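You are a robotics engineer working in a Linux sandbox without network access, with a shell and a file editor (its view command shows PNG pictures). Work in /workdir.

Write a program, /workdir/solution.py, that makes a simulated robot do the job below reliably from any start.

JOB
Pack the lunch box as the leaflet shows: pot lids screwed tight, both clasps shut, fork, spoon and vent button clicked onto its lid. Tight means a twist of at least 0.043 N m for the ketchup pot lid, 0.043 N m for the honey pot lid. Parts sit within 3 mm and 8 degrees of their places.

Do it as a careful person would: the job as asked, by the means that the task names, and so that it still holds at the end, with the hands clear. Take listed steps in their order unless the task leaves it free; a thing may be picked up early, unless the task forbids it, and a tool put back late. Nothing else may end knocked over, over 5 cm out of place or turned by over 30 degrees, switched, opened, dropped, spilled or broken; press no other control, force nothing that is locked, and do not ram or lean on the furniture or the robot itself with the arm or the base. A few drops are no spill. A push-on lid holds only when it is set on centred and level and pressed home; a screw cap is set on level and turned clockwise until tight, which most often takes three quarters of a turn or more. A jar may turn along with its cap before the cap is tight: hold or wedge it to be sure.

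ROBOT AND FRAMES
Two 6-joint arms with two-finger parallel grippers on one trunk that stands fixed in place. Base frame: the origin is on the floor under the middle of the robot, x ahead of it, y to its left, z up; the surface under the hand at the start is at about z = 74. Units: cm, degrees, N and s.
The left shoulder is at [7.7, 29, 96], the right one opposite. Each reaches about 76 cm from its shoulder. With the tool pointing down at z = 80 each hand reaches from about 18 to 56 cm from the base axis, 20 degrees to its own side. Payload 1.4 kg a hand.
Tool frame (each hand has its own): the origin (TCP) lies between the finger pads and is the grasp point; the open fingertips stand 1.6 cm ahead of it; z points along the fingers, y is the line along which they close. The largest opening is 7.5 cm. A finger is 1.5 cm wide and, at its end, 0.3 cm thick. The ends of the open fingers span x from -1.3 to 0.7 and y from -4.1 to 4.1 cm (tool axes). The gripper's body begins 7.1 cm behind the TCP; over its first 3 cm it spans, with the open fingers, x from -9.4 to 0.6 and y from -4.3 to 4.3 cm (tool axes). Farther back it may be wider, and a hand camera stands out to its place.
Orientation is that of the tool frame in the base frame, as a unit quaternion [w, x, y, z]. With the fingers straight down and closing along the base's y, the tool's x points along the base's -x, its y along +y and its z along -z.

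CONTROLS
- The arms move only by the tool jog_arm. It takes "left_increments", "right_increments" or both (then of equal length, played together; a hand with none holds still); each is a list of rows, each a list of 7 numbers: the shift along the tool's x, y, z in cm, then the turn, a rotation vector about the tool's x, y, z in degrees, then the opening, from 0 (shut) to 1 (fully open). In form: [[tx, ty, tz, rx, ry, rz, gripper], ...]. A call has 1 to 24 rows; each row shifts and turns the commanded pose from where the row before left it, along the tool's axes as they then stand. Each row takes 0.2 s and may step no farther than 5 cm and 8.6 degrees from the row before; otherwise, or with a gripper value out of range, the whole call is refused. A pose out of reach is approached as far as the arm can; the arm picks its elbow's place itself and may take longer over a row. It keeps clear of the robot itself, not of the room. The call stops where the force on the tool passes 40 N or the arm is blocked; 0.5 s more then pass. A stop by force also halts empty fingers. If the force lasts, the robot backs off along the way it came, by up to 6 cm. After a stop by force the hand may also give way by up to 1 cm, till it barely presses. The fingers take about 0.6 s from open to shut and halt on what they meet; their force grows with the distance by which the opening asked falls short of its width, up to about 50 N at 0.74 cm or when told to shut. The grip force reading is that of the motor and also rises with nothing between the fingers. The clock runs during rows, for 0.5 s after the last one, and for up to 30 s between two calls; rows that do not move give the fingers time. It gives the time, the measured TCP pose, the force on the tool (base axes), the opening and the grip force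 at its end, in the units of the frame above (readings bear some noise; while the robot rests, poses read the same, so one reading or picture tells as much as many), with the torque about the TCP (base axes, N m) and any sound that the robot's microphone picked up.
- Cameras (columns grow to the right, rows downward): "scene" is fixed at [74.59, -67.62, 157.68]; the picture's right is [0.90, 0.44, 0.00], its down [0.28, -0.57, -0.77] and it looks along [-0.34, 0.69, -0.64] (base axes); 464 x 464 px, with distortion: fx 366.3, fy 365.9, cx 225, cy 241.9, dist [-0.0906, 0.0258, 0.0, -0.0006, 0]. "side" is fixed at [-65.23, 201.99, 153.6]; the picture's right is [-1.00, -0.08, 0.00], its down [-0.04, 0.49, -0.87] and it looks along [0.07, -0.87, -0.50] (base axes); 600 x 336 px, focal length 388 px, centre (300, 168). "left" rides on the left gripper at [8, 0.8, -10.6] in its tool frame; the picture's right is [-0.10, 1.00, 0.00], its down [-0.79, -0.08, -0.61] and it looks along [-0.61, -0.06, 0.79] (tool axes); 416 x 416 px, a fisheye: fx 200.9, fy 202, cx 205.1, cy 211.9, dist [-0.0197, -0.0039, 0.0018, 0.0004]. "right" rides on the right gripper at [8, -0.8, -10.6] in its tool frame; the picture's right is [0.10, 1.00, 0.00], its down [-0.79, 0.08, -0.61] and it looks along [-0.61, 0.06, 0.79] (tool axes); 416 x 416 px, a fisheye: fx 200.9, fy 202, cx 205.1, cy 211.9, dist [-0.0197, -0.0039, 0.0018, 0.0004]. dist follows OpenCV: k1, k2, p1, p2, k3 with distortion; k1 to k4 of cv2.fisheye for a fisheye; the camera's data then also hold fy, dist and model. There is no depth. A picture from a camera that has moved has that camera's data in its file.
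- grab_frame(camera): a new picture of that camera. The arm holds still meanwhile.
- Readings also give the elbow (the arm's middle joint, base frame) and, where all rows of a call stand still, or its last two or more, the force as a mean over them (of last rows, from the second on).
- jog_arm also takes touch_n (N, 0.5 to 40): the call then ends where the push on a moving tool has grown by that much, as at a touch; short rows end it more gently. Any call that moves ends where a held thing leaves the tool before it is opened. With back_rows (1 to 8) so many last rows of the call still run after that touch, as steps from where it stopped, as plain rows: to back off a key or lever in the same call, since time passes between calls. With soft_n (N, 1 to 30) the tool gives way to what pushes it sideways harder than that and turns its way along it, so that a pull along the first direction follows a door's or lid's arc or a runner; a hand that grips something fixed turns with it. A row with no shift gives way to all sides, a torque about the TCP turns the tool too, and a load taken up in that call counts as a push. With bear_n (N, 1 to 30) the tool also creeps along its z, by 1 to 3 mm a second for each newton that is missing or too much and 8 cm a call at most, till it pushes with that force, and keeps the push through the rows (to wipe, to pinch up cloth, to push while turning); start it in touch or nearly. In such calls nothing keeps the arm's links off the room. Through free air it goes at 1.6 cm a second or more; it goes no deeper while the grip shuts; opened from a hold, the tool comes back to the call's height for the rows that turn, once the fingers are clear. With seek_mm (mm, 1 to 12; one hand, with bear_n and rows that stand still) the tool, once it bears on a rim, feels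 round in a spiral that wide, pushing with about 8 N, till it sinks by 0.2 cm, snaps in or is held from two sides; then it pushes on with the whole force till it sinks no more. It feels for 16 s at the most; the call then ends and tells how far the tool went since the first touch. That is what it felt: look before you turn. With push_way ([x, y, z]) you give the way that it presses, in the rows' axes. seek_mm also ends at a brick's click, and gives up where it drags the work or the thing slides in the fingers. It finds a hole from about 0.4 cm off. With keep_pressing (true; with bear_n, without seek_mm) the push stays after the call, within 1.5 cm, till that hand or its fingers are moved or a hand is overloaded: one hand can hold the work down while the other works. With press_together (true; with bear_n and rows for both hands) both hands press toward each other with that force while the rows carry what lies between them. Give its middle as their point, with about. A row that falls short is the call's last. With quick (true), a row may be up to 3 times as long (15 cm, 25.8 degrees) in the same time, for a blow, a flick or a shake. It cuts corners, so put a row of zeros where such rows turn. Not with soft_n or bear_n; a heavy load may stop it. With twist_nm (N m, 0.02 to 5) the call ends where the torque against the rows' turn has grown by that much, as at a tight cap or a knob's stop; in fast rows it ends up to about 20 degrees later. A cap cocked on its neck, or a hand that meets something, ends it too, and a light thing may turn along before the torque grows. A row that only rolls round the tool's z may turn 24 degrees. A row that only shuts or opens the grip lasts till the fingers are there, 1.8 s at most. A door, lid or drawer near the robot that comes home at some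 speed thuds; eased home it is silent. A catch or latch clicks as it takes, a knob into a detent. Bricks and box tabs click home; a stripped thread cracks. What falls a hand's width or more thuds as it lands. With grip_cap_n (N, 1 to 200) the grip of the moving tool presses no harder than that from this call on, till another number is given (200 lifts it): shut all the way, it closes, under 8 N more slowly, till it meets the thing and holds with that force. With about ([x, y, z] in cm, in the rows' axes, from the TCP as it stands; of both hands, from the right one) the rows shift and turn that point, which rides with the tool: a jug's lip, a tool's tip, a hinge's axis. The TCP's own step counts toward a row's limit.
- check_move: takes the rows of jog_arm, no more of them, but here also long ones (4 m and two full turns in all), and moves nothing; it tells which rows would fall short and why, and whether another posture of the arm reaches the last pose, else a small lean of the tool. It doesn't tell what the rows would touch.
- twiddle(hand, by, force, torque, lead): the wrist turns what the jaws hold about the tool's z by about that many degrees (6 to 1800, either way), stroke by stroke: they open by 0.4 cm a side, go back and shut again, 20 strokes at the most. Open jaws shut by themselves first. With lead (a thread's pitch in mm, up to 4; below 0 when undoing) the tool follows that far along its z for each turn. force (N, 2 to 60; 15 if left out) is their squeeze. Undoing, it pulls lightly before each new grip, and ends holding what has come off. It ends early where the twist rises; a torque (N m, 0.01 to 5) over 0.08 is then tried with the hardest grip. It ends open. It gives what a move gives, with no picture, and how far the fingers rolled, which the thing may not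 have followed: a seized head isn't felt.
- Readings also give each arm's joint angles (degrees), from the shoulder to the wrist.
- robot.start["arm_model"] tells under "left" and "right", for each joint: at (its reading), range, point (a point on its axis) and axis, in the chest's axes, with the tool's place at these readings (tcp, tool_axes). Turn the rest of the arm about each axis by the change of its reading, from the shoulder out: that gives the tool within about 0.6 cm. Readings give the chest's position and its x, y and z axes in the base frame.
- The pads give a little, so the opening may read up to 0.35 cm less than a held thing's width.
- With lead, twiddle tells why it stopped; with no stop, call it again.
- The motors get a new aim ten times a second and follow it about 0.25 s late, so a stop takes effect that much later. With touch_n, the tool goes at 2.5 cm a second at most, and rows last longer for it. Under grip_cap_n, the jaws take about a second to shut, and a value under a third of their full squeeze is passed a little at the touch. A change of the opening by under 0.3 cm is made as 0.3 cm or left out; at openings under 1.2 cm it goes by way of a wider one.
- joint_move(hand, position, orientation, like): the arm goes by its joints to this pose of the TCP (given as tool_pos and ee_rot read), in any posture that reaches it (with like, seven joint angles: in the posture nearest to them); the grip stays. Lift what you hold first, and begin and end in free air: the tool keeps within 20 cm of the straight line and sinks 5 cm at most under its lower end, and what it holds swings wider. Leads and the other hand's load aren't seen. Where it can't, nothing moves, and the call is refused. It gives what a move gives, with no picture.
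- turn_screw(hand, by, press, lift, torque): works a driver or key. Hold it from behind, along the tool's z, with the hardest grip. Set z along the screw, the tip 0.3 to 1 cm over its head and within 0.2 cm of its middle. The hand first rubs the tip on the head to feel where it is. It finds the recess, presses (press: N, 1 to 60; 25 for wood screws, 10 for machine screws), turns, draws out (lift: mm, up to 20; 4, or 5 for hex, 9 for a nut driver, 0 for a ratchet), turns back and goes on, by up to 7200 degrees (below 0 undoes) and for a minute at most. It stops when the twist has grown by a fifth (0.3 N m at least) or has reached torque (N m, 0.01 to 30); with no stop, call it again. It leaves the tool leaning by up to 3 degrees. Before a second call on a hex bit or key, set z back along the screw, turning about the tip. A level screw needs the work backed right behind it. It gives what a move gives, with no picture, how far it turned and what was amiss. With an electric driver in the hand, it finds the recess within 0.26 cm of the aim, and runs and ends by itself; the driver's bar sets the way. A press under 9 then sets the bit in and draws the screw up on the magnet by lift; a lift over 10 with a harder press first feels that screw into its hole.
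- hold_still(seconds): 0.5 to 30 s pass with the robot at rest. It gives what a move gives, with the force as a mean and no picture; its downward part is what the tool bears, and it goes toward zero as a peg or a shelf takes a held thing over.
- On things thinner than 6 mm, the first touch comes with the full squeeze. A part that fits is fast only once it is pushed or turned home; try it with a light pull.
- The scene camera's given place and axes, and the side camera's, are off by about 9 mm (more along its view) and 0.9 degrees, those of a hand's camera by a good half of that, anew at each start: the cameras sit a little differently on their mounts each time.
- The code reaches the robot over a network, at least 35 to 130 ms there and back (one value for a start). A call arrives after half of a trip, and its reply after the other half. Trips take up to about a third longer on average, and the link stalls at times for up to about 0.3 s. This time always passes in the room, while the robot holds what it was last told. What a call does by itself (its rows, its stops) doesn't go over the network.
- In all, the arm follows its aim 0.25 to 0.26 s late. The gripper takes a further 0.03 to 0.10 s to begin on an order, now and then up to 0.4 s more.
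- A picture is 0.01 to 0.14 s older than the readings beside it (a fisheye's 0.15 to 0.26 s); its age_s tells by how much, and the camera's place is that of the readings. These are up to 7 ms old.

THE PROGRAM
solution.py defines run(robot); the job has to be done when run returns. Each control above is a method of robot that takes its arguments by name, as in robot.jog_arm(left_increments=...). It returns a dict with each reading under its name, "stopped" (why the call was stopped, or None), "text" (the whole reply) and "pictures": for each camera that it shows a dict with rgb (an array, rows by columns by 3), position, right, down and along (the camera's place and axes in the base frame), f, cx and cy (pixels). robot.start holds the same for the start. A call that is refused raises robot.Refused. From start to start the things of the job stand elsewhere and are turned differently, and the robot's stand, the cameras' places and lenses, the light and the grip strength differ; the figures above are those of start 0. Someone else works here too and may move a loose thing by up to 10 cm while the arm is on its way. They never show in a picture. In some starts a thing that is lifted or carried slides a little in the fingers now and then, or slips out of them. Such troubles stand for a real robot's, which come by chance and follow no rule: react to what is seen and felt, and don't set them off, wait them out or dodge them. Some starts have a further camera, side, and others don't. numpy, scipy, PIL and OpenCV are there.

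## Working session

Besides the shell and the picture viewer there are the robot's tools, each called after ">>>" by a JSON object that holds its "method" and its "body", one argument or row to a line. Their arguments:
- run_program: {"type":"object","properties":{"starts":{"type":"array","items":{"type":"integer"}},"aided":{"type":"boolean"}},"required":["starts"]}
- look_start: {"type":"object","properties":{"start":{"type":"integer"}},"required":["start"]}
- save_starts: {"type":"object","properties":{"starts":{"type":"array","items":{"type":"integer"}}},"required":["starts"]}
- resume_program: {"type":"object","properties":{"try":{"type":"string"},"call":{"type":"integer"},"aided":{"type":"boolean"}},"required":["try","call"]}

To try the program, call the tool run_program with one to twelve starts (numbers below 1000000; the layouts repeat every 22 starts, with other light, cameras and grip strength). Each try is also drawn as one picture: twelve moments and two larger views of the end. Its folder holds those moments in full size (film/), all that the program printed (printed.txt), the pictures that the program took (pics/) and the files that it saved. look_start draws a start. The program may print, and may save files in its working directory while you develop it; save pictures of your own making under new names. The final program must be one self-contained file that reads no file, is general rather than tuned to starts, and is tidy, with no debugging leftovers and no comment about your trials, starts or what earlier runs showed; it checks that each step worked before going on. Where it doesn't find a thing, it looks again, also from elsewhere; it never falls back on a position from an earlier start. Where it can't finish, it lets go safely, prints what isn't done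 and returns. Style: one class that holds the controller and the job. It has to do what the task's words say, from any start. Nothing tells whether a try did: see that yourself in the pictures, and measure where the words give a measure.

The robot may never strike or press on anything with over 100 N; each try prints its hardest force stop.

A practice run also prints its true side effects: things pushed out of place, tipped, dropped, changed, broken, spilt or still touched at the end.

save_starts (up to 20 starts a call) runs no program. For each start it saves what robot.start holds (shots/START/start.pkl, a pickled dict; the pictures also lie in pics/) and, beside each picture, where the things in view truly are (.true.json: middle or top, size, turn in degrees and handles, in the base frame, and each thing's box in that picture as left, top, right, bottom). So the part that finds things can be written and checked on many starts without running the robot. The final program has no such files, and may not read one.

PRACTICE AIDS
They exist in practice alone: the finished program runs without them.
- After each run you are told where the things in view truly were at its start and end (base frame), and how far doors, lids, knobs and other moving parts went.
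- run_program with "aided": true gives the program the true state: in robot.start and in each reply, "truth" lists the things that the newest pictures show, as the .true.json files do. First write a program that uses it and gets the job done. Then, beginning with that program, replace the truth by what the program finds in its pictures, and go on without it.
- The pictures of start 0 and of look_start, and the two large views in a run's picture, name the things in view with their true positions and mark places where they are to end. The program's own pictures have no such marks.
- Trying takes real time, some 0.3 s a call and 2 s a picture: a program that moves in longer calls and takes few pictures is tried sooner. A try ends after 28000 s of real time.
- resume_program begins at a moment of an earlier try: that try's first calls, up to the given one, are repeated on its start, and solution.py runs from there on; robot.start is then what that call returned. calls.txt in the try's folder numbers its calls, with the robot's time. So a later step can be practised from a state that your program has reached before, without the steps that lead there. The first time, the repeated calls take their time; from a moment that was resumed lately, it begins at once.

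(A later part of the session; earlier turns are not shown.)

```bash
cd /workdir && cat src/k_steps.py src/l_job.py
```

```text
    # ------------------------------------------------------------ the steps of the job

    def bring_box(self):
        """Clears the way and slides the box to where both hands reach it well."""
        goal = self.workplace()
        self.note("GOAL", goal[:2, 3], heading(goal))
        if np.allclose(goal, self.box.T):
            self.station = goal
            return
        for part, spot in self.parking(goal):
            if spot.cost == np.inf:
                raise LookupError(f"there is no place for the {part.name}")
            self.set_aside(part, spot)
        plan = self.pick(self.box, self.effort("box", goal, self.room("box", goal, self.things(self.box))))
        arm, end = plan.arm, goal @ inv(self.box.in_hand)
        self.go(arm, moved(self.tool(arm), 0.5 * Z), moved(end, 0.5 * Z), end, pace=1.0)
        self.release(arm, 1.5)
        self.box.T = pose((*self.box.T[:2, 3], MAT), heading(self.box.T) * Z)
        self.rise(arm, MAT + 9)
        self.loosen_box(1.0, 4)
        self.seen_box(self.look(arm))
        self.note("box at", gap(self.box.T, goal))
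        self.station = self.box.T

    def fetch(self, step):
        """Takes up the part for a step, by way of a free place if no one hand can do it all."""
        part, spot, _ = self.choose(step)
        part.step, room = step, self.seat_room(step)
        if spot:
            self.set_aside(part, spot)
        plan = self.pick(part, self.seating(step, self.box.T, room))
        self.lift(plan.arm)
        plan.room = room[plan.grip, plan.put]
        plan.efforts = self.effort(step.name, self.box.T @ step.place, room)[plan.side, plan.grip]
        return plan

    def pack(self, step):
        """Puts a step's part in its place, and takes it up again for as long as it is seen to sit badly."""
        if not self.lid_on and (self.station is None or norm(gap(self.box.T, self.station)[:2]) > 3):
            self.bring_box()
            save(self, "box")
        bias = np.zeros(3)
        for tries_left in (2, 1, 0):
            plan = self.fetch(step)
            arm, part = plan.arm, plan.arm.held
            place = step.place @ holds(step.name).turns[plan.put]
            if step.on:
                place[:2, 3] += (self.named(step.on)[0].packed - place)[:2, 3] * (1 if step.way == "screw" else 0.6)
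            getattr(self, step.way)(arm, moved(place, step.drop * Z + bias), plan)
            self.note("put", self.astray(arm, place), arm.q[2], plan.room)
            self.release(arm, plan.room)
            part.packed = place
            self.rise(arm, MAT + max(7.5, place[2, 3] + 5))
            self.inspect(part, self.look(arm), self.look_across(arm, part))
            miss = gap(part.packed, step.place @ holds(step.name).turns[plan.put])
            fault = max(norm(miss[:2]) / 0.23, abs(miss[2]) / 0.3, norm(miss[3:5]) / (0.8 if step.way == "cover" else 6),
                        abs(miss[5]) / 5 * (KINDS[step.name].period > 0))
            self.note("END", step.name, fault, miss, *true_local(self, step.name))
            if fault < 1 or not tries_left or step.on or self.plan(part, self.seating(step, self.box.T, self.seat_room(step))).cost > 30:
                break
            if step.way == "lay":
                bias[:2] -= 0.5 * np.clip(miss[:2], -0.4, 0.4)
        self.steps.pop(0)
        if fault > 1.3:
            self.doubtful.append(step.name)
        if step.way == "cover":
            self.lid_on = [solid(carry(step.place, body.points), body.colour) for body in [LID_PLATE] + LID_BODIES[1:]]

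    def look_across(self, arm, part):
        """A picture of a part just put down, with the hand swung a quarter turn about it."""
        pivot = pose(self.where(part)[:3, 3])
        turn = -np.copysign(80, arm.q[5] * SIDE[arm.hand])
        return self.look_from(arm, self.within_reach(arm, pivot @ pose(Z, turn * Z) @ inv(pivot) @ self.tool(arm), 40))

    def bring(self, arm, place):
        """Carries the held part to over its place; gives the tool pose that puts it there."""
        for _ in range(3):
            expected = self.box.T @ place @ inv(arm.held.in_hand)
            self.travel(arm, moved(expected, max(7 - place[2, 3], 2.8) * Z))
            goal = self.sighted(arm, place, 0.12)
            if norm(gap(goal, expected)[:2]) < 1.2:
                break
        return goal

    def aligned(self, arm, place, goal, height):
        """Lines the held part up over its place, at the height where it begins to enter; gives the goal anew."""
        foot = arm.held.in_hand[:3, 3]
        self.poise(arm, moved(goal, height * Z), foot, 0.06, 0.55)
        if self.above(arm, goal, foot) < height:
            self.sink(arm, moved(goal, (height + 0.4) * Z), foot)
        goal = self.sighted(arm, place, 0.03)
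        self.trim(arm, moved(goal, height * Z), arm.held.in_hand[:3, 3], 0.035)
        self.note("aligned", self.astray(arm, place))
        return goal

    def lay(self, arm, place, plan):
        goal = moved(self.bring(arm, place), 0.12 * Z)
        if arm.held.step.on:  # the fingers go no deeper than planned and barely open, or they would wedge in the cup
            goal[2, 3], plan.room = (self.seen @ place @ holds(arm.held.name).grips[plan.grip])[2, 3] + 0.1, 0
        foot = arm.held.in_hand[:3, 3]
        self.poise(arm, goal, foot, 0.08, by=[moved(goal, max(6 - place[2, 3], 1.5) * Z)])
        self.sink(arm, goal, foot)
        self.trim(arm, goal, foot, 0.06)

    def slot(self, arm, place, plan):
        goal = self.aligned(arm, place, self.bring(arm, place), 5.2)
        foot = arm.held.in_hand[:3, 3]
        self.sink(arm, moved(goal, 5.0 * Z), foot)
        self.trim(arm, moved(goal, 4.3 * Z), foot, 0.035)
        self.sink(arm, moved(goal, 4.0 * Z), foot)
        self.note("rib", self.astray(arm, place))
        self.go(arm, moved(goal, 3.2 * Z), pace=0.6, rest=0)
        self.note("in", self.astray(arm, place))
        self.go(arm, moved(goal, -0.1 * Z), pace=0.6)

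    def insert(self, arm, place, goal, height, rim):
        """Lowers the held part into its seat; while it stays up on a rim, lifts it and aims a little differently."""
        for shift in DITHER:
            goal = moved(self.aligned(arm, moved(place, shift), goal, height), -self.seen[:3, :3] @ shift)
            foot = arm.held.in_hand[:3, 3]
            self.sink(arm, moved(goal, self.seen[:3, :3] @ shift - 0.05 * Z), foot, 4)
            self.note("sunk", self.astray(arm, place))
            if self.above(arm, goal, foot) < rim:
                return goal
            self.go(arm, moved(self.tool(arm), 1.0 * Z), pace=0.6, rest=0)
        raise LookupError(f"the {arm.held.name} does not go into its place")

    def seat(self, arm, place, plan):
        goal = self.bring(arm, place)
        self.go(arm, moved(goal, 5.5 * Z), pace=1.3, rest=0)
        self.insert(arm, place, goal, 0.55, 0.3)

    def screw(self, arm, place, plan):
        """Turns the lid on stroke by stroke, bearing down so that the pot holds still, until the twist has risen."""
        self.insert(arm, moved(place, THREAD * Z), self.bring(arm, moved(place, THREAD * Z)), 0.8, 0.4)
        lid, foot = arm.held, arm.held.in_hand[:3, 3]
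        free = np.roll(plan.efforts < plan.efforts[plan.put] + 3, -plan.put)
        behind, ahead = (TURN_STEP * int(np.cumprod(run[:6]).sum()) for run in (free[1:], free[:0:-1]))
        start, turned, twists = 0, 0, []
        while turned < 1100 and (turned < 540 or min(twists[-2:]) < np.mean(sorted(twists)[:2]) + 0.05):
            centre = moved(self.seen @ place, THREAD * (1 - 0.7 * min(turned / 300, 1)) * Z)
            if turned:
                self.grip(arm, KINDS[lid.name].width + 0.6)
                self.send((arm, self.led(arm, self.arc(arm, centre, -ahead, start))), rest=1)
                self.note("back", self.astray(arm, place))
                self.grip(arm, 0, KINDS[lid.name].squeeze, rest=4)
            path = self.arc(arm, centre, start, -ahead)
            aims = self.led(arm, path[:1] * 2 + path)
            self.send((arm, [aim + self.strain(arm, aim, -min(7 + 8 * k, 15) * Z, foot) for k, aim in enumerate(aims)]))
            turned += start + ahead
            twists.append(self.reply[arm.hand + "_torque"][2])
            self.note("stroke", turned, self.astray(arm, place), arm.width, arm.force, twists[-1])
            self.send((arm, np.linspace(arm.aim, aims[-1], 3)[1:]), rest=0)
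            start = min(behind, 120 - ahead)

    def arc(self, arm, centre, start, end):
        """Joint angles that turn the held part about its upright axis."""
        path = [self.joints(arm, centre @ pose(turn=angle * Z) @ inv(arm.held.in_hand))
                for angle in np.linspace(start, end, int(abs(end - start) / 6.5) + 2)]
        if any(q is None for q in path):
            raise LookupError("a place is out of reach")
        return path

    def press_home(self, arm, force):
        """Pushes down harder and harder, up to a force, and eases off."""
        q = arm.q.copy()
        if not self.push(arm, [*np.linspace(4, force, 7), force, force], TIP * Z):
            self.note("press", gap(self.tool(arm), true_tool(arm.hand, q, arm.way, self.errors(arm))), arm.force)
            self.push(arm, (force / 2, 0, 0), TIP * Z, q)

    def cover(self, arm, place, plan):
        """The lid hides most of the box under it, so the box is first sighted with the lid held to one side."""
        aside = -11 * self.box.T[:3, 1] * np.sign(self.box.T[0, 1])
        self.travel(arm, moved(self.box.T @ place @ inv(arm.held.in_hand), aside + 2.6 * Z))
        goal = self.sighted(arm, place, 0.12)
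        self.go(arm, moved(goal, 2.2 * Z), pace=2, rest=0)
        self.insert(arm, place, goal, 0.6, 0.35)
        self.press_home(arm, 22)

    def click(self, arm, place, plan):
        goal = self.bring(arm, place)
        for _ in range(3):
            goal = self.insert(arm, place, goal, 0.75, 0.38)
            self.press_home(arm, 29)
            if self.above(arm, goal, arm.held.in_hand[:3, 3]) < 0.25:
                return

    # ------------------------------------------------------------ the clasps

    def clasp_end(self, arm):
        return int(np.sign(self.box.T[1, 0])) * SIDE[arm.hand]

    def at_clasp(self, arm, axes, radius, angle):
        """The tool pose with the shut fingers' tip at a radius and an angle about the hinge of the arm's clasp."""
        tip = carry(self.box.T @ clasp_frame(self.clasp_end(arm), angle), radius * X)
        return pose(tip - axes @ (TIP * Z), axes)

    def clasp_axes(self, arm):
        """The easiest way for the hand to lean so that its fingers point at the clasp from outside."""
        def awkward(yaw, roll, pitch):
            axes = rot((wrapped(heading(self.box.T) + 90, 180) + yaw) * Z) @ rot(-roll * SIDE[arm.hand] * X) \
                @ tool_axes(0, pitch)
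            joints = [self.joints(arm, self.at_clasp(arm, axes, *at), 6) for at in ((4.5, -15), (2.4, 85), (7, 50))]
            if any(q is None for q in joints):
                return np.inf, axes
            return (max(65 - min(q[2] for q in joints), 0) / 15) ** 2 + (yaw / 20) ** 2 + (pitch / 20) ** 2 \
                + ((roll - 58) / 12) ** 2, axes
        cost, axes = min((awkward(yaw, roll, pitch) for yaw in (-20, -10, 0, 10, 20) for roll in (46, 52, 58)
                          for pitch in (0, 10, 20, 30)), key=lambda way: way[0])
        if cost == np.inf:
            raise RuntimeError("a clasp is out of reach")
        return axes

    def swing(self, leans, places, pace):
        """Takes the fingertips of both hands through the same places about their clasps' hinges."""
        return self.send(*[self.route(arm, [self.at_clasp(arm, axes, *at) for at in places], pace)
                           for arm, axes in zip(self.arms, leans)], grip_cap_n=10)

    def clasp_angle(self, view, end):
        """How far a clasp is raised, by a picture."""
        view = Record(**{**vars(view), "blockers": own_body(view) + [(body, self.box.T) for body in [BOX_SHELL] + self.lid_on]})
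        return max(np.linspace(CLASP_OPEN, CLASP_SHUT, 13), key=lambda angle: rating(
            fit([(view, clasp(end, angle))], self.box.T, (0.08, 0.08, 0.05, 0.1, 0.1, 0.2), (3, 2))))

    def shut_clasps(self):
        """Swings both clasps up and pushes them home against each other, so that the box stays put."""
        leans, clicks = [self.clasp_axes(arm) for arm in self.arms], self.clicks
        for arm, axes in zip(self.arms, leans):
            arm.opening, arm.home = 0, False
            self.travel(arm, self.at_clasp(arm, axes, 7, 50))
            self.seen_box(self.look(arm))
        self.swing(leans, [(4.6, 0), (4.2, -18)], 1.5)
        for arm, axes in zip(self.arms, leans):
            self.note("under", gap(self.tool(arm), self.at_clasp(arm, axes, 4.2, -18)), arm.q)
        self.swing(leans, [(2.5, -27)] + [(2.35, angle) for angle in range(-10, 80, 17)], 0.7)
        for force in (4, 8, 12, 16, 20, 24, 28, 31):
            stopped = self.send(*[(arm, [self.bearing(
                arm, self.joints(arm, self.at_clasp(arm, axes, 2.3, 81)),
                force * (-self.clasp_end(arm) * self.box.T[:3, 0] - 0.2 * Z), TIP * Z)]) for arm, axes in zip(self.arms, leans)])
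            if stopped or self.clicks >= clicks + 2:
                break
        for arm, axes in zip(self.arms, leans):
            self.note("shove", force, gap(self.tool(arm), self.at_clasp(arm, axes, 2.3, 81)), arm.force)
        self.send(*[(arm, np.linspace(arm.aim, arm.q, 4)[1:]) for arm in self.arms], rest=0)
        self.swing(leans, [(4.5, 50), (7, 50)], 1.5)
        self.clasps = {1: CLASP_SHUT, -1: CLASP_SHUT}
        self.loosen_box(0.6, 3)
        for arm in self.arms:
            view = self.look(arm)
            self.seen_box(view)
            self.clasps[self.clasp_end(arm)] = self.clasp_angle(view, self.clasp_end(arm))
            self.note("shut", view.support, self.clasps, self.clicks - clicks, view=view)
        if self.clicks >= clicks + 2:
            self.clasps = {1: CLASP_SHUT, -1: CLASP_SHUT}
        if min(self.clasps.values()) < CLASP_SHUT:
            raise LookupError("a clasp is still open")
    # ------------------------------------------------------------ the job

    def let_go(self):
        """Puts back whatever is held, and takes both hands clear."""
        for arm in self.arms:
            if arm.held is self.box:
                self.release(arm, 1.5)
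            elif arm.held:
                self.lift(arm)
                self.set_down(arm, arm.held.T)
            elif 0 < arm.width and arm.opening < 1:
                self.grip(arm, min(arm.width + 0.8, WIDEST))
            if self.lowest(arm, self.tool(arm)) < MAT + 8:
                self.rise(arm, MAT + 9)
        for arm in self.arms:
            arm.opening = WIDEST
            self.retire(arm)

    def attempt(self, task, *arguments):
        """Does a task, looking round anew after each mishap; tells whether it got done."""
        for count in range(5):
            try:
                if count:
                    self.let_go()
                    if self.parts:
                        self.look_again()
                task(*arguments)
                return True
            except (LookupError, RuntimeError, self.robot.Refused) as trouble:
                print(f"Trying again: {trouble}.")
                self.note("TROUBLE", trouble, where(trouble))
        return False

    def run(self):
        working = self.attempt(self.survey)
        save(self, "survey")
        self.resume(working)

    def resume(self, working):
        while working and self.steps:
            if self.lid_on and min(self.clasps.values()) < CLASP_SHUT:
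                working = self.attempt(self.shut_clasps)
            else:
                working = self.attempt(self.pack, self.steps[0])
            save(self, self.steps[0].name if self.steps else "end")
        self.attempt(self.let_go)
        left = [step.name for step in self.steps] + ["clasps"] * int(min(self.clasps.values()) < CLASP_SHUT)
        if self.doubtful:
            print("May not sit exactly in place:", ", ".join(self.doubtful))
        print("Not done: " + ", ".join(left) if left else "The lunch box is packed.")
```

```bash
cd /workdir && cat src/d_control.py src/j_handle.py
```

```text
class LunchPacker:
    """Drives both arms by what their cameras show, and packs the box step by step."""

    def __init__(self, robot):
        self.robot = robot
        self.arms = [Record(hand=hand, slots=slice(30 * i, 30 * i + 30), mount=nominal_mount(hand), q=None,
                            way=np.zeros(6), play=JOINT_PLAY.copy(), moves=0, opening=WIDEST, held=None,
                            gains=np.ones(3), home=True)
                     for i, hand in enumerate(SIDE)]
        self.state = np.r_[ERRORS_MEAN.ravel(), ERRORS_MEAN.ravel()]
        self.doubt = np.diag(np.r_[ERRORS_SPREAD.ravel(), ERRORS_SPREAD.ravel(), np.ones(6)] ** 2)
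        self.box, self.parts, self.mat = Record(name="box", T=None, packed=None), [], None
        self.clicks, self.clasps, self.lid_on = 0, {1: CLASP_OPEN, -1: CLASP_OPEN}, []
        self.steps, self.doubtful, self.sweeps, self.station = list(STEPS), [], 0, None
        self.read(robot.start)
        for arm in self.arms:
            arm.aim = arm.q.copy()

    # ------------------------------------------------------------ moving

    def read(self, reply):
        self.reply = reply
        self.clicks += reply["text"].lower().count("click")
        for arm in self.arms:
            w, *xyz = reply[arm.hand + "_ee_rot"]
            T = pose(reply[arm.hand + "_tool_pos"], Rotation.from_quat([*xyz, w]).as_matrix())
            q = np.delete(reply[arm.hand + "_joint angles"], 2)
            J = jacobian(arm.hand, q) / READING_NOISE[:, None]
            q += np.linalg.solve(J.T @ J + np.eye(6) / 0.035 ** 2, J.T @ (gap(T, forward(arm.hand, q)) / READING_NOISE))
            if arm.q is not None:
                arm.way = np.clip(arm.way + (q - arm.q) / 0.2, -1, 1)
            arm.q, arm.width = q, reply[arm.hand + "_width"]
            arm.force = np.array(reply.get(arm.hand + "_mean force", reply[arm.hand + "_wrist_force"]))

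    def errors(self, arm):
        return self.state[arm.slots].reshape(5, 6)

    def tool(self, arm):
        """The true pose of the tool, as far as it is known."""
        return true_tool(arm.hand, arm.q, arm.way, self.errors(arm))

    def joints(self, arm, T, margin=0.0):
        """The joint readings for a true tool pose; None where it is out of reach."""
        q = true_joints(arm.hand, T, self.errors(arm))
        return q if q is not None and allowed(q, margin) else None

    @staticmethod
    def rows(arm, aims):
        """The rows that take the arm's command through these joint angles."""
        rows = []
        for aim in np.clip(np.reshape(aims, (-1, 6)), JOINT_LOW - 3, JOINT_HIGH + 1):
            step = gap(forward(arm.hand, aim), forward(arm.hand, arm.aim))
            count = int(max(norm(step[:3]) / 4.6, norm(step[3:]) / 8.0)) + 1
            poses = [forward(arm.hand, q) for q in np.linspace(arm.aim, aim, count + 1)]
            for before, after in zip(poses, poses[1:]):
                change = inv(before) @ after
                rows.append([*map(float, change[:3, 3]), *map(float, rotvec(change))])
            arm.aim = aim
        return rows

    def send(self, *moves, rest=2, **options):
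        """Plays (arm, joint aims) pairs together; tells whether the robot stopped early."""
        plans = [(arm, self.rows(arm, aims)) for arm, aims in moves]
        count = max(len(rows) for _, rows in plans) + rest
        for first in range(0, count, 24):
            self.read(self.robot.jog_arm(**options, **{
                arm.hand + "_increments": [row + [float(np.clip(arm.opening / WIDEST, 0, 1))]
                                           for row in (rows + [[0.0] * 6] * count)[first:min(first + 24, count)]]
                for arm, rows in plans}))
            stopped = self.reply["stopped"] or "out of reach" in self.reply["text"]
            for arm, _ in plans:
                if stopped:
                    arm.aim, arm.moves = arm.q.copy(), 0
                if arm.held and arm.opening < 1 and arm.width < 0.6 * arm.held.span:
                    self.lose(arm)
            if stopped:
                return True
        return False

    def lose(self, arm):
        part, arm.held = arm.held, None
        if part is not self.box:
            part.T = self.tool(arm) @ part.in_hand
        raise LookupError(f"the {part.name} has slipped out of the fingers")

    def led(self, arm, path):
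        """Joint aims that run ahead of the path by what the joints' friction holds back."""
        aims, last, lead = [], arm.q, np.clip(arm.aim - arm.q, -arm.play, arm.play)
        slack, way = self.errors(arm)[2], arm.way
        for q in path:
            change = q - slack * way - last
            moves = np.abs(change) > 0.08
            way = np.where(moves, np.sign(change), way)
            lead = np.where(moves, way * arm.play, lead)
            last = np.where(moves, q - slack * way, last)
            aims.append(last + lead)
        arm.expected = last
        return aims

    def line(self, arm, start, end, pace):
        """Joint angles along a straight line of the tool, easing off at both ends."""
        first, last = (true_joints(arm.hand, T, self.errors(arm)) for T in (start, end))
        if last is None:
            raise RuntimeError("a place is out of reach")
        first = arm.q if first is None else first
        speeds = np.full(6, min(3 * pace, 7))
        speeds[2] = min(speeds[2], 0.13 * (min(first[2], last[2]) - 12))  # a straight elbow is hard to steer
        count = int(max(norm(end[:3, 3] - start[:3, 3]) / pace, np.abs((last - first) / speeds).max())) + 1
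        count += count // 3
        path = []
        for k in range(1, count + 1):
            part = k / count - 0.25 * np.sin(2 * np.pi * k / count) / np.pi
            blend = first + (last - first) * part
            T = true_tool(arm.hand, blend, 0, self.errors(arm))
            T[:3, 3] = start[:3, 3] + (end[:3, 3] - start[:3, 3]) * part
            q = self.joints(arm, T)
            path.append(blend if q is None else q)
        return path

    def route(self, arm, poses, pace):
        path, start = [], self.tool(arm)
        for end in poses:
            path += self.line(arm, start, end, pace)
            start = end
        return arm, self.led(arm, path)

    def go(self, arm, *poses, pace=3.0, **options):
        """Moves the tool through true poses, `pace` cm to a row."""
        return self.send(self.route(arm, poses, pace), **options)

    def glide(self, arm, *poses, pace=4.5):
        """Moves through free air, and learns from where the arm comes to rest how it trails its command."""
        start = arm.q.copy()
        if self.go(arm, *poses, pace=pace, rest=2 if self.joints(arm, poses[-1])[2] > 50 else 4):
            self.send((arm, []), rest=5)
            if self.go(arm, *poses[-2:], pace=1.5):
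                raise LookupError("something is in the hand's way")
        miss = np.clip(arm.q - arm.expected, -1.5, 1.5)
        arm.moves += 1
        arm.aim = arm.aim + miss / min(arm.moves, 6)
        if arm.moves > 3:
            far = np.abs(arm.q - start) > 3
            arm.play = np.clip(arm.play - 0.1 * miss * arm.way * far, 0.5 * JOINT_PLAY, 1.8 * JOINT_PLAY)

    def nudge(self, arm, change):
        """Turns joints by small angles, taking up their friction; the others are eased so that they stay put."""
        start, way, lead = arm.q.copy(), np.sign(change), arm.aim - arm.q
        ahead = np.maximum(0.85 * np.abs(change), 0.1) + np.maximum(lead * way, 0.5 * arm.play)
        self.send((arm, [arm.q + np.where(way, way * ahead, np.clip(lead, -0.4 * arm.play, 0.4 * arm.play))]), rest=1)
        went = np.sign(arm.q - start) * (np.abs(arm.q - start) > 0.15)  # such joints stand just behind their aims
        arm.aim = arm.aim + 0.4 * np.abs(went) * (arm.q + went * arm.play - arm.aim)

    def shortfall(self, arm, goal, point):
        """How the shoulder and the wrist have to turn to bring a point of the tool where the goal has it."""
        tool = self.tool(arm)
        J = shifted_origin(tool[:3, :3] @ point) @ jacobian(arm.hand, arm.q)
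        miss = gap(goal @ pose(point), tool @ pose(point))
        change = np.zeros(6)
        change[[1, 3, 4, 5]] = np.linalg.solve(J[np.ix_([0, 1, 2, 5], [1, 3, 4, 5])], miss[[0, 1, 2, 5]])
        return change, J

    def poise(self, arm, goal, point, tolerance, height=0.45, by=()):
        """Stands the tool just over its goal, so that the shoulder alone can bring it down there.

        A single joint keeps to its arc whatever the friction does, and the wrist trims most finely.
        """
        q = self.joints(arm, goal)
        if q is None:
            raise LookupError("a place is out of reach")
        q[1] += height / jacobian(arm.hand, q)[2, 1]
        self.go(arm, *by, true_tool(arm.hand, q, 0, self.errors(arm)), pace=1.3, rest=1)
        self.trim(arm, goal, point, tolerance)

    def trim(self, arm, goal, point, tolerance):
        for count in range(10):
            change, J = self.shortfall(arm, goal, point)
            change[:3] = 0
            change[np.abs(change) * (norm(J[:3].T) + 0.12 * np.abs(J[5])) < tolerance] = 0
            if count and not change.any():
                break
            self.nudge(arm, change)

    def sink(self, arm, goal, point, tries=2):
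        """Brings the tool down by the shoulder; tells how far over the goal it stays."""
        for _ in range(tries):
            change, J = self.shortfall(arm, goal, point)
            if -0.2 < -change[1] * J[2, 1] < 0.07:
                break
            self.nudge(arm, change * (0, 1, 0, 0, 0, 0))
        return self.above(arm, goal, point)

    def above(self, arm, goal, point):
        return (carry(self.tool(arm), point) - carry(goal, point))[2]

    @staticmethod
    def strain(arm, q, force, point):
        """How far the aims have to lie beyond joint angles q to push with a force at a point of the tool."""
        J = shifted_origin(forward(arm.hand, q)[:3, :3] @ point) @ jacobian(arm.hand, q)
        return np.degrees(J[:3].T @ force) / 100 / STIFFNESS

    def bearing(self, arm, q, force, point):
        """The joint aims with which the arm, standing at q, pushes so in spite of its friction."""
        extra = self.strain(arm, q, force, point)
        return q + extra + np.clip(extra, -arm.play, arm.play)

    def grip(self, arm, opening, squeeze=200, rest=2):
        arm.opening = opening
        return self.send((arm, [arm.q]), rest=rest, grip_cap_n=squeeze)
    # ------------------------------------------------------------ handling the parts

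    def among(self, view, part):
        """The view with all that may hide the part as its blockers."""
        near = self.where(part)[:3, 3] if part is not view.arm.held else view.tool[:3, 3]
        blockers = own_body(view)
        for name, T in self.things(part, view.arm.held):
            away = beside(name, carry(inv(T), near))
            if name == "box":
                blockers += [(body, T) for body in BOX_WALLS + self.box_bodies()[1:]]
            elif away < 12 and not (name.endswith("cup") and away < 0):
                blockers += [(body, T) for body in KINDS[name].bodies]
        return Record(**{**vars(view), "blockers": blockers})

    def lowest(self, arm, T):
        points = gripper_points(0.0)
        if arm.held:
            points = np.concatenate([points, carry(arm.held.in_hand, sole(arm.held.name))])
        return carry(T, points)[:, 2].min()

    def travel(self, arm, T):
        """Takes the tool to T, no higher than it must to clear what lies on the way."""
        here = self.tool(arm)
        way = np.linspace(here[:3, 3], T[:3, 3], 16)
        width = 7 + (KINDS[arm.held.name].size[0] / 2 if arm.held else 0)
        top = max([MAT] + [place[2, 3] + KINDS[name].size[2] for name, place in self.things(arm.held)
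                           if beside(name, carry(inv(place), way)).min() < width])
        rises = [top + 2.0 - self.lowest(arm, end) for end in (here, T)]
        poses = [self.within_reach(arm, moved(end, rise * Z)) for end, rise in zip((here, T), rises) if rise > 0.4]
        self.glide(arm, *poses, self.within_reach(arm, T), pace=3.0 if arm.held else 4.5)

    def look_from(self, arm, T):
        """A picture from pose T, or from as much farther ahead as the camera needs to see past the robot's body."""
        T = moved(T, max(ROBOT_FRONT - carry(T, CAMERA_AT)[0], 0) * X)
        if norm(gap(T, self.tool(arm))) > 0.5:
            self.travel(arm, T)
        return self.look(arm)

    def locate(self, part, view):
        """Finds a lying part anew from close by."""
        if part.packed is not None:
            return self.inspect(part, view)
        if spacing(part.name, part.T, [("box", self.box.T)]) < 8:
            self.sight_box(view)
        views = [self.among(view, part)]
        found = self.fit_lying(part.name, part.T, views, (16, 12, 8, 5, 3))
        if found.support < 0.8:
            found = max([found] + [self.fit_lying(part.name, moved(part.T, rot(angle * Z) @ X), views, (10, 7, 5, 3))
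                                   for angle in range(0, 360, 60)], key=rating)
        self.note("locate", part.name, gap(found.T, part.T), lean(found.T), found.support, found.miss, view=view, part=(part.name, found.T))
        if found.support < 0.5:
            raise LookupError(f"the {part.name} is not where it was")
        part.T = found.T

    def inspect(self, part, *views):
        """Finds anew how a part lies in or on the box; its height and lean show only in two views."""
        sights = []
        for view in views:
            into_box, view = inv(self.seen_box(view)), self.among(view, part)
            view.T, view.blockers = into_box @ view.T, [(body, into_box @ T) for body, T in view.blockers]
            sights.append((view, KINDS[part.name].bodies))
        spread = (0.5, 0.5, 0.3, 3, 3, 5) if len(views) > 1 else (0.5, 0.5, 0.06, 0.5, 0.5, 5)
        found = fit(sights, part.packed, spread, (10, 7, 5, 3, 2, 2), bloom=BLOOM)
        for view in views: self.note("inspect", part.name, gap(found.T, part.packed), found.support, found.miss, view.support, view=view, part=(part.name, self.box.T @ found.T))
        if found.support < 0.35:
            part.T, part.packed = self.where(part), None
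            raise LookupError(f"the {part.name} is not in its place")
        part.packed = found.T

    def seen_box(self, view):
        """The box's pose as seen from a view, looking farther and farther from where it stood."""
        before = self.doubt.copy()
        for shift in (1.2, 11, 0):
            box = self.sight_box(view)
            if box is not None:
                return box
            self.note("nobox", view.support, view=view)
            self.loosen_box(shift, 3 + shift)
        self.doubt = before
        raise LookupError("the box is not where it was")

    def measure(self, arm, view, slide, twist=1.5):
        """Finds how the held part sits in the fingers: about as it did, or else where it has slid to."""
        part, view = arm.held, self.among(view, arm.held)
        axes, before = np.kron(np.eye(2), view.tool[:3, :3]), view.tool @ arm.held.in_hand
        sway = slide * (40 if KINDS[part.name].period else 8)
        spread = axes @ np.diag(np.square([slide, 0.05 * twist, slide, twist, sway, twist])) @ axes.T

        def best(spread, reaches):
            return max((fit([(view, bodies)], before, spread, reaches, bloom=BLOOM) for bodies in squashed(part.name)),
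                       key=rating)
        found = best(spread, (16, 12, 8, 5, 3, 2, 2) if twist > 2 else (8, 5, 3, 2, 2))
        if norm(gap(found.T, before)[:3]) > 0.2 + slide or found.support < 0.45:
            slid = best(spread + np.diag(np.square([0.1, 0.1, 0.6, 3, 3, 1])), (16, 12, 8, 5, 3, 2, 2))
            self.note("slid?", gap(inv(view.tool) @ slid.T, part.in_hand), rating(slid), rating(found))
            found = slid if rating(slid) > rating(found) - 0.03 else found
        self.note("measure", part.name, gap(inv(view.tool) @ found.T, part.in_hand), found.support, found.miss,
                  view=view, part=(part.name, found.T))
        if found.support < 0.25:
            raise LookupError(f"the {part.name} does not sit well in the fingers")
        part.in_hand = inv(view.tool) @ found.T

    def pick(self, part, putting):
        """Takes a part in the way that best suits where it is to go; gives the plan."""
        kind, ways = KINDS[part.name], holds(part.name)
        for _ in range(4):
            plan = self.plan(part, putting)
            if plan.cost == np.inf:
                raise LookupError(f"the {part.name} is out of reach")
            arm, before = plan.arm, self.where(part)
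            self.note("PLAN", part.name, arm.hand, plan.cost, 180 - lean(ways.grips[plan.grip]), plan.room)
            self.use(arm)
            arm.opening = min(ways.spans[plan.grip] + 0.2 + 1.1 * plan.room, WIDEST)
            view = self.look_from(arm, moved(before @ ways.tools[plan.grip, plan.take], HOVER * Z))
            if part is self.box:
                self.seen_box(view)
            else:
                self.locate(part, view)
            T = self.where(part)
            room = self.room(part.name, T, self.things(part))
            if norm(T[:3, 3] - before[:3, 3]) < 2 and room[plan.grip, plan.take] > 0.5 * plan.room \
                    and self.effort(part.name, T, room)[plan.side, plan.grip, plan.take] < np.inf:
                break
        T, grip = T @ ways.turns[plan.take], ways.grips[plan.grip]
        goal = T @ grip
        above = moved(goal, max(kind.size[2] - kind.tips + 0.7, 2) * Z)
        across = [moved(goal, HOVER * Z)] if norm(gap(goal, self.tool(arm))[:2]) > 2 else []
        self.poise(arm, goal, TIP * Z, 0.15, 0.35, by=across + [above])
        if self.sink(arm, moved(goal, 0.05 * Z), TIP * Z) > 0.3 and self.sink(arm, goal, TIP * Z) > 0.45:
            raise LookupError(f"the fingers do not get down beside the {part.name}")
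        self.note("down", gap(self.tool(arm), goal))
        self.grip(arm, 0.25 if part.name.endswith("cup") else 0, kind.squeeze, rest=4)
        self.note("picked", gap(self.tool(arm), goal), arm.width, self.reply[arm.hand + "_grasp_force"])
        span = ways.spans[plan.grip]
        if not kind.width - 0.7 < arm.width < span + 0.7:
            raise LookupError(f"the fingers missed the {part.name}")
        part.in_hand = nudged(inv(grip), gap(inv(self.tool(arm)) @ T, inv(grip)) * (1, 0, 1, 0, 1, 0))
        if ways.skews[plan.grip]:  # the fingers turn it toward square as they close
            turn = ways.skews[plan.grip] * (1 - ramp(arm.width, kind.width, span))
            pivot = pose(carry(grip, TIP * Z))
            part.in_hand = part.in_hand @ pivot @ pose(turn=turn * Z) @ inv(pivot)
        part.T, part.packed, part.span, arm.held = T, None, arm.width, part
        return plan

    def lift(self, arm, height=4.0):
        self.go(arm, self.within_reach(arm, moved(self.tool(arm), height * Z)), pace=1.8, rest=0)

    def sighted(self, arm, place, slide):
        """The tool pose that brings the held part to a place in the box, by a new picture of both."""
        view = self.look(arm)
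        self.seen = self.seen_box(view)
        self.measure(arm, view, slide)
        return self.seen @ place @ inv(arm.held.in_hand)

    def astray(self, arm, place):
        """How far the held part is from a place in the box."""
        return gap(inv(self.seen) @ self.tool(arm) @ arm.held.in_hand, place)

    def push(self, arm, forces, point, q=None):
        """Pushes down with these forces in turn, one to a row."""
        q = arm.q.copy() if q is None else q
        return self.send((arm, [self.bearing(arm, q, -force * Z, point) for force in forces]), rest=0)

    def release(self, arm, room):
        """Opens the fingers as far as there is room."""
        part = arm.held
        part.T, arm.held = self.tool(arm) @ part.in_hand, None
        self.grip(arm, max(KINDS[part.name].width + 0.25 + min(room, 1.0), 1.25))

    def rise(self, arm, height):
        """Draws the fingers out along their length, and then up until their tips are at a height."""
        out = self.within_reach(arm, self.tool(arm) @ pose(-1.8 * Z))
        self.go(arm, out, self.within_reach(arm, moved(out, max(height - self.lowest(arm, out), 0.5) * Z)), pace=1.5)

    def set_aside(self, part, spot):
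        plan = self.pick(part, spot.effort)
        self.lift(plan.arm)
        self.set_down(plan.arm, spot.T @ holds(part.name).turns[plan.put], 1.5 if holds(part.name).square[plan.grip] else 6)
        self.locate(part, self.look_from(plan.arm, self.tool(plan.arm)))

    def set_down(self, arm, T, twist=0.0):
        """Stands the held part at T; given how far it may be twisted in the fingers, looks at it first."""
        part = arm.held
        self.travel(arm, moved(T @ inv(part.in_hand), 2.5 * Z))
        if twist:
            self.measure(arm, self.look(arm), 0.15, twist)
        goal = T @ inv(part.in_hand)
        self.poise(arm, goal, part.in_hand[:3, 3], 0.3 if twist else 0.05, 0.3)
        self.sink(arm, moved(goal, -0.1 * Z), part.in_hand[:3, 3])
        self.release(arm, 1.0)
        self.rise(arm, MAT + 5)
```

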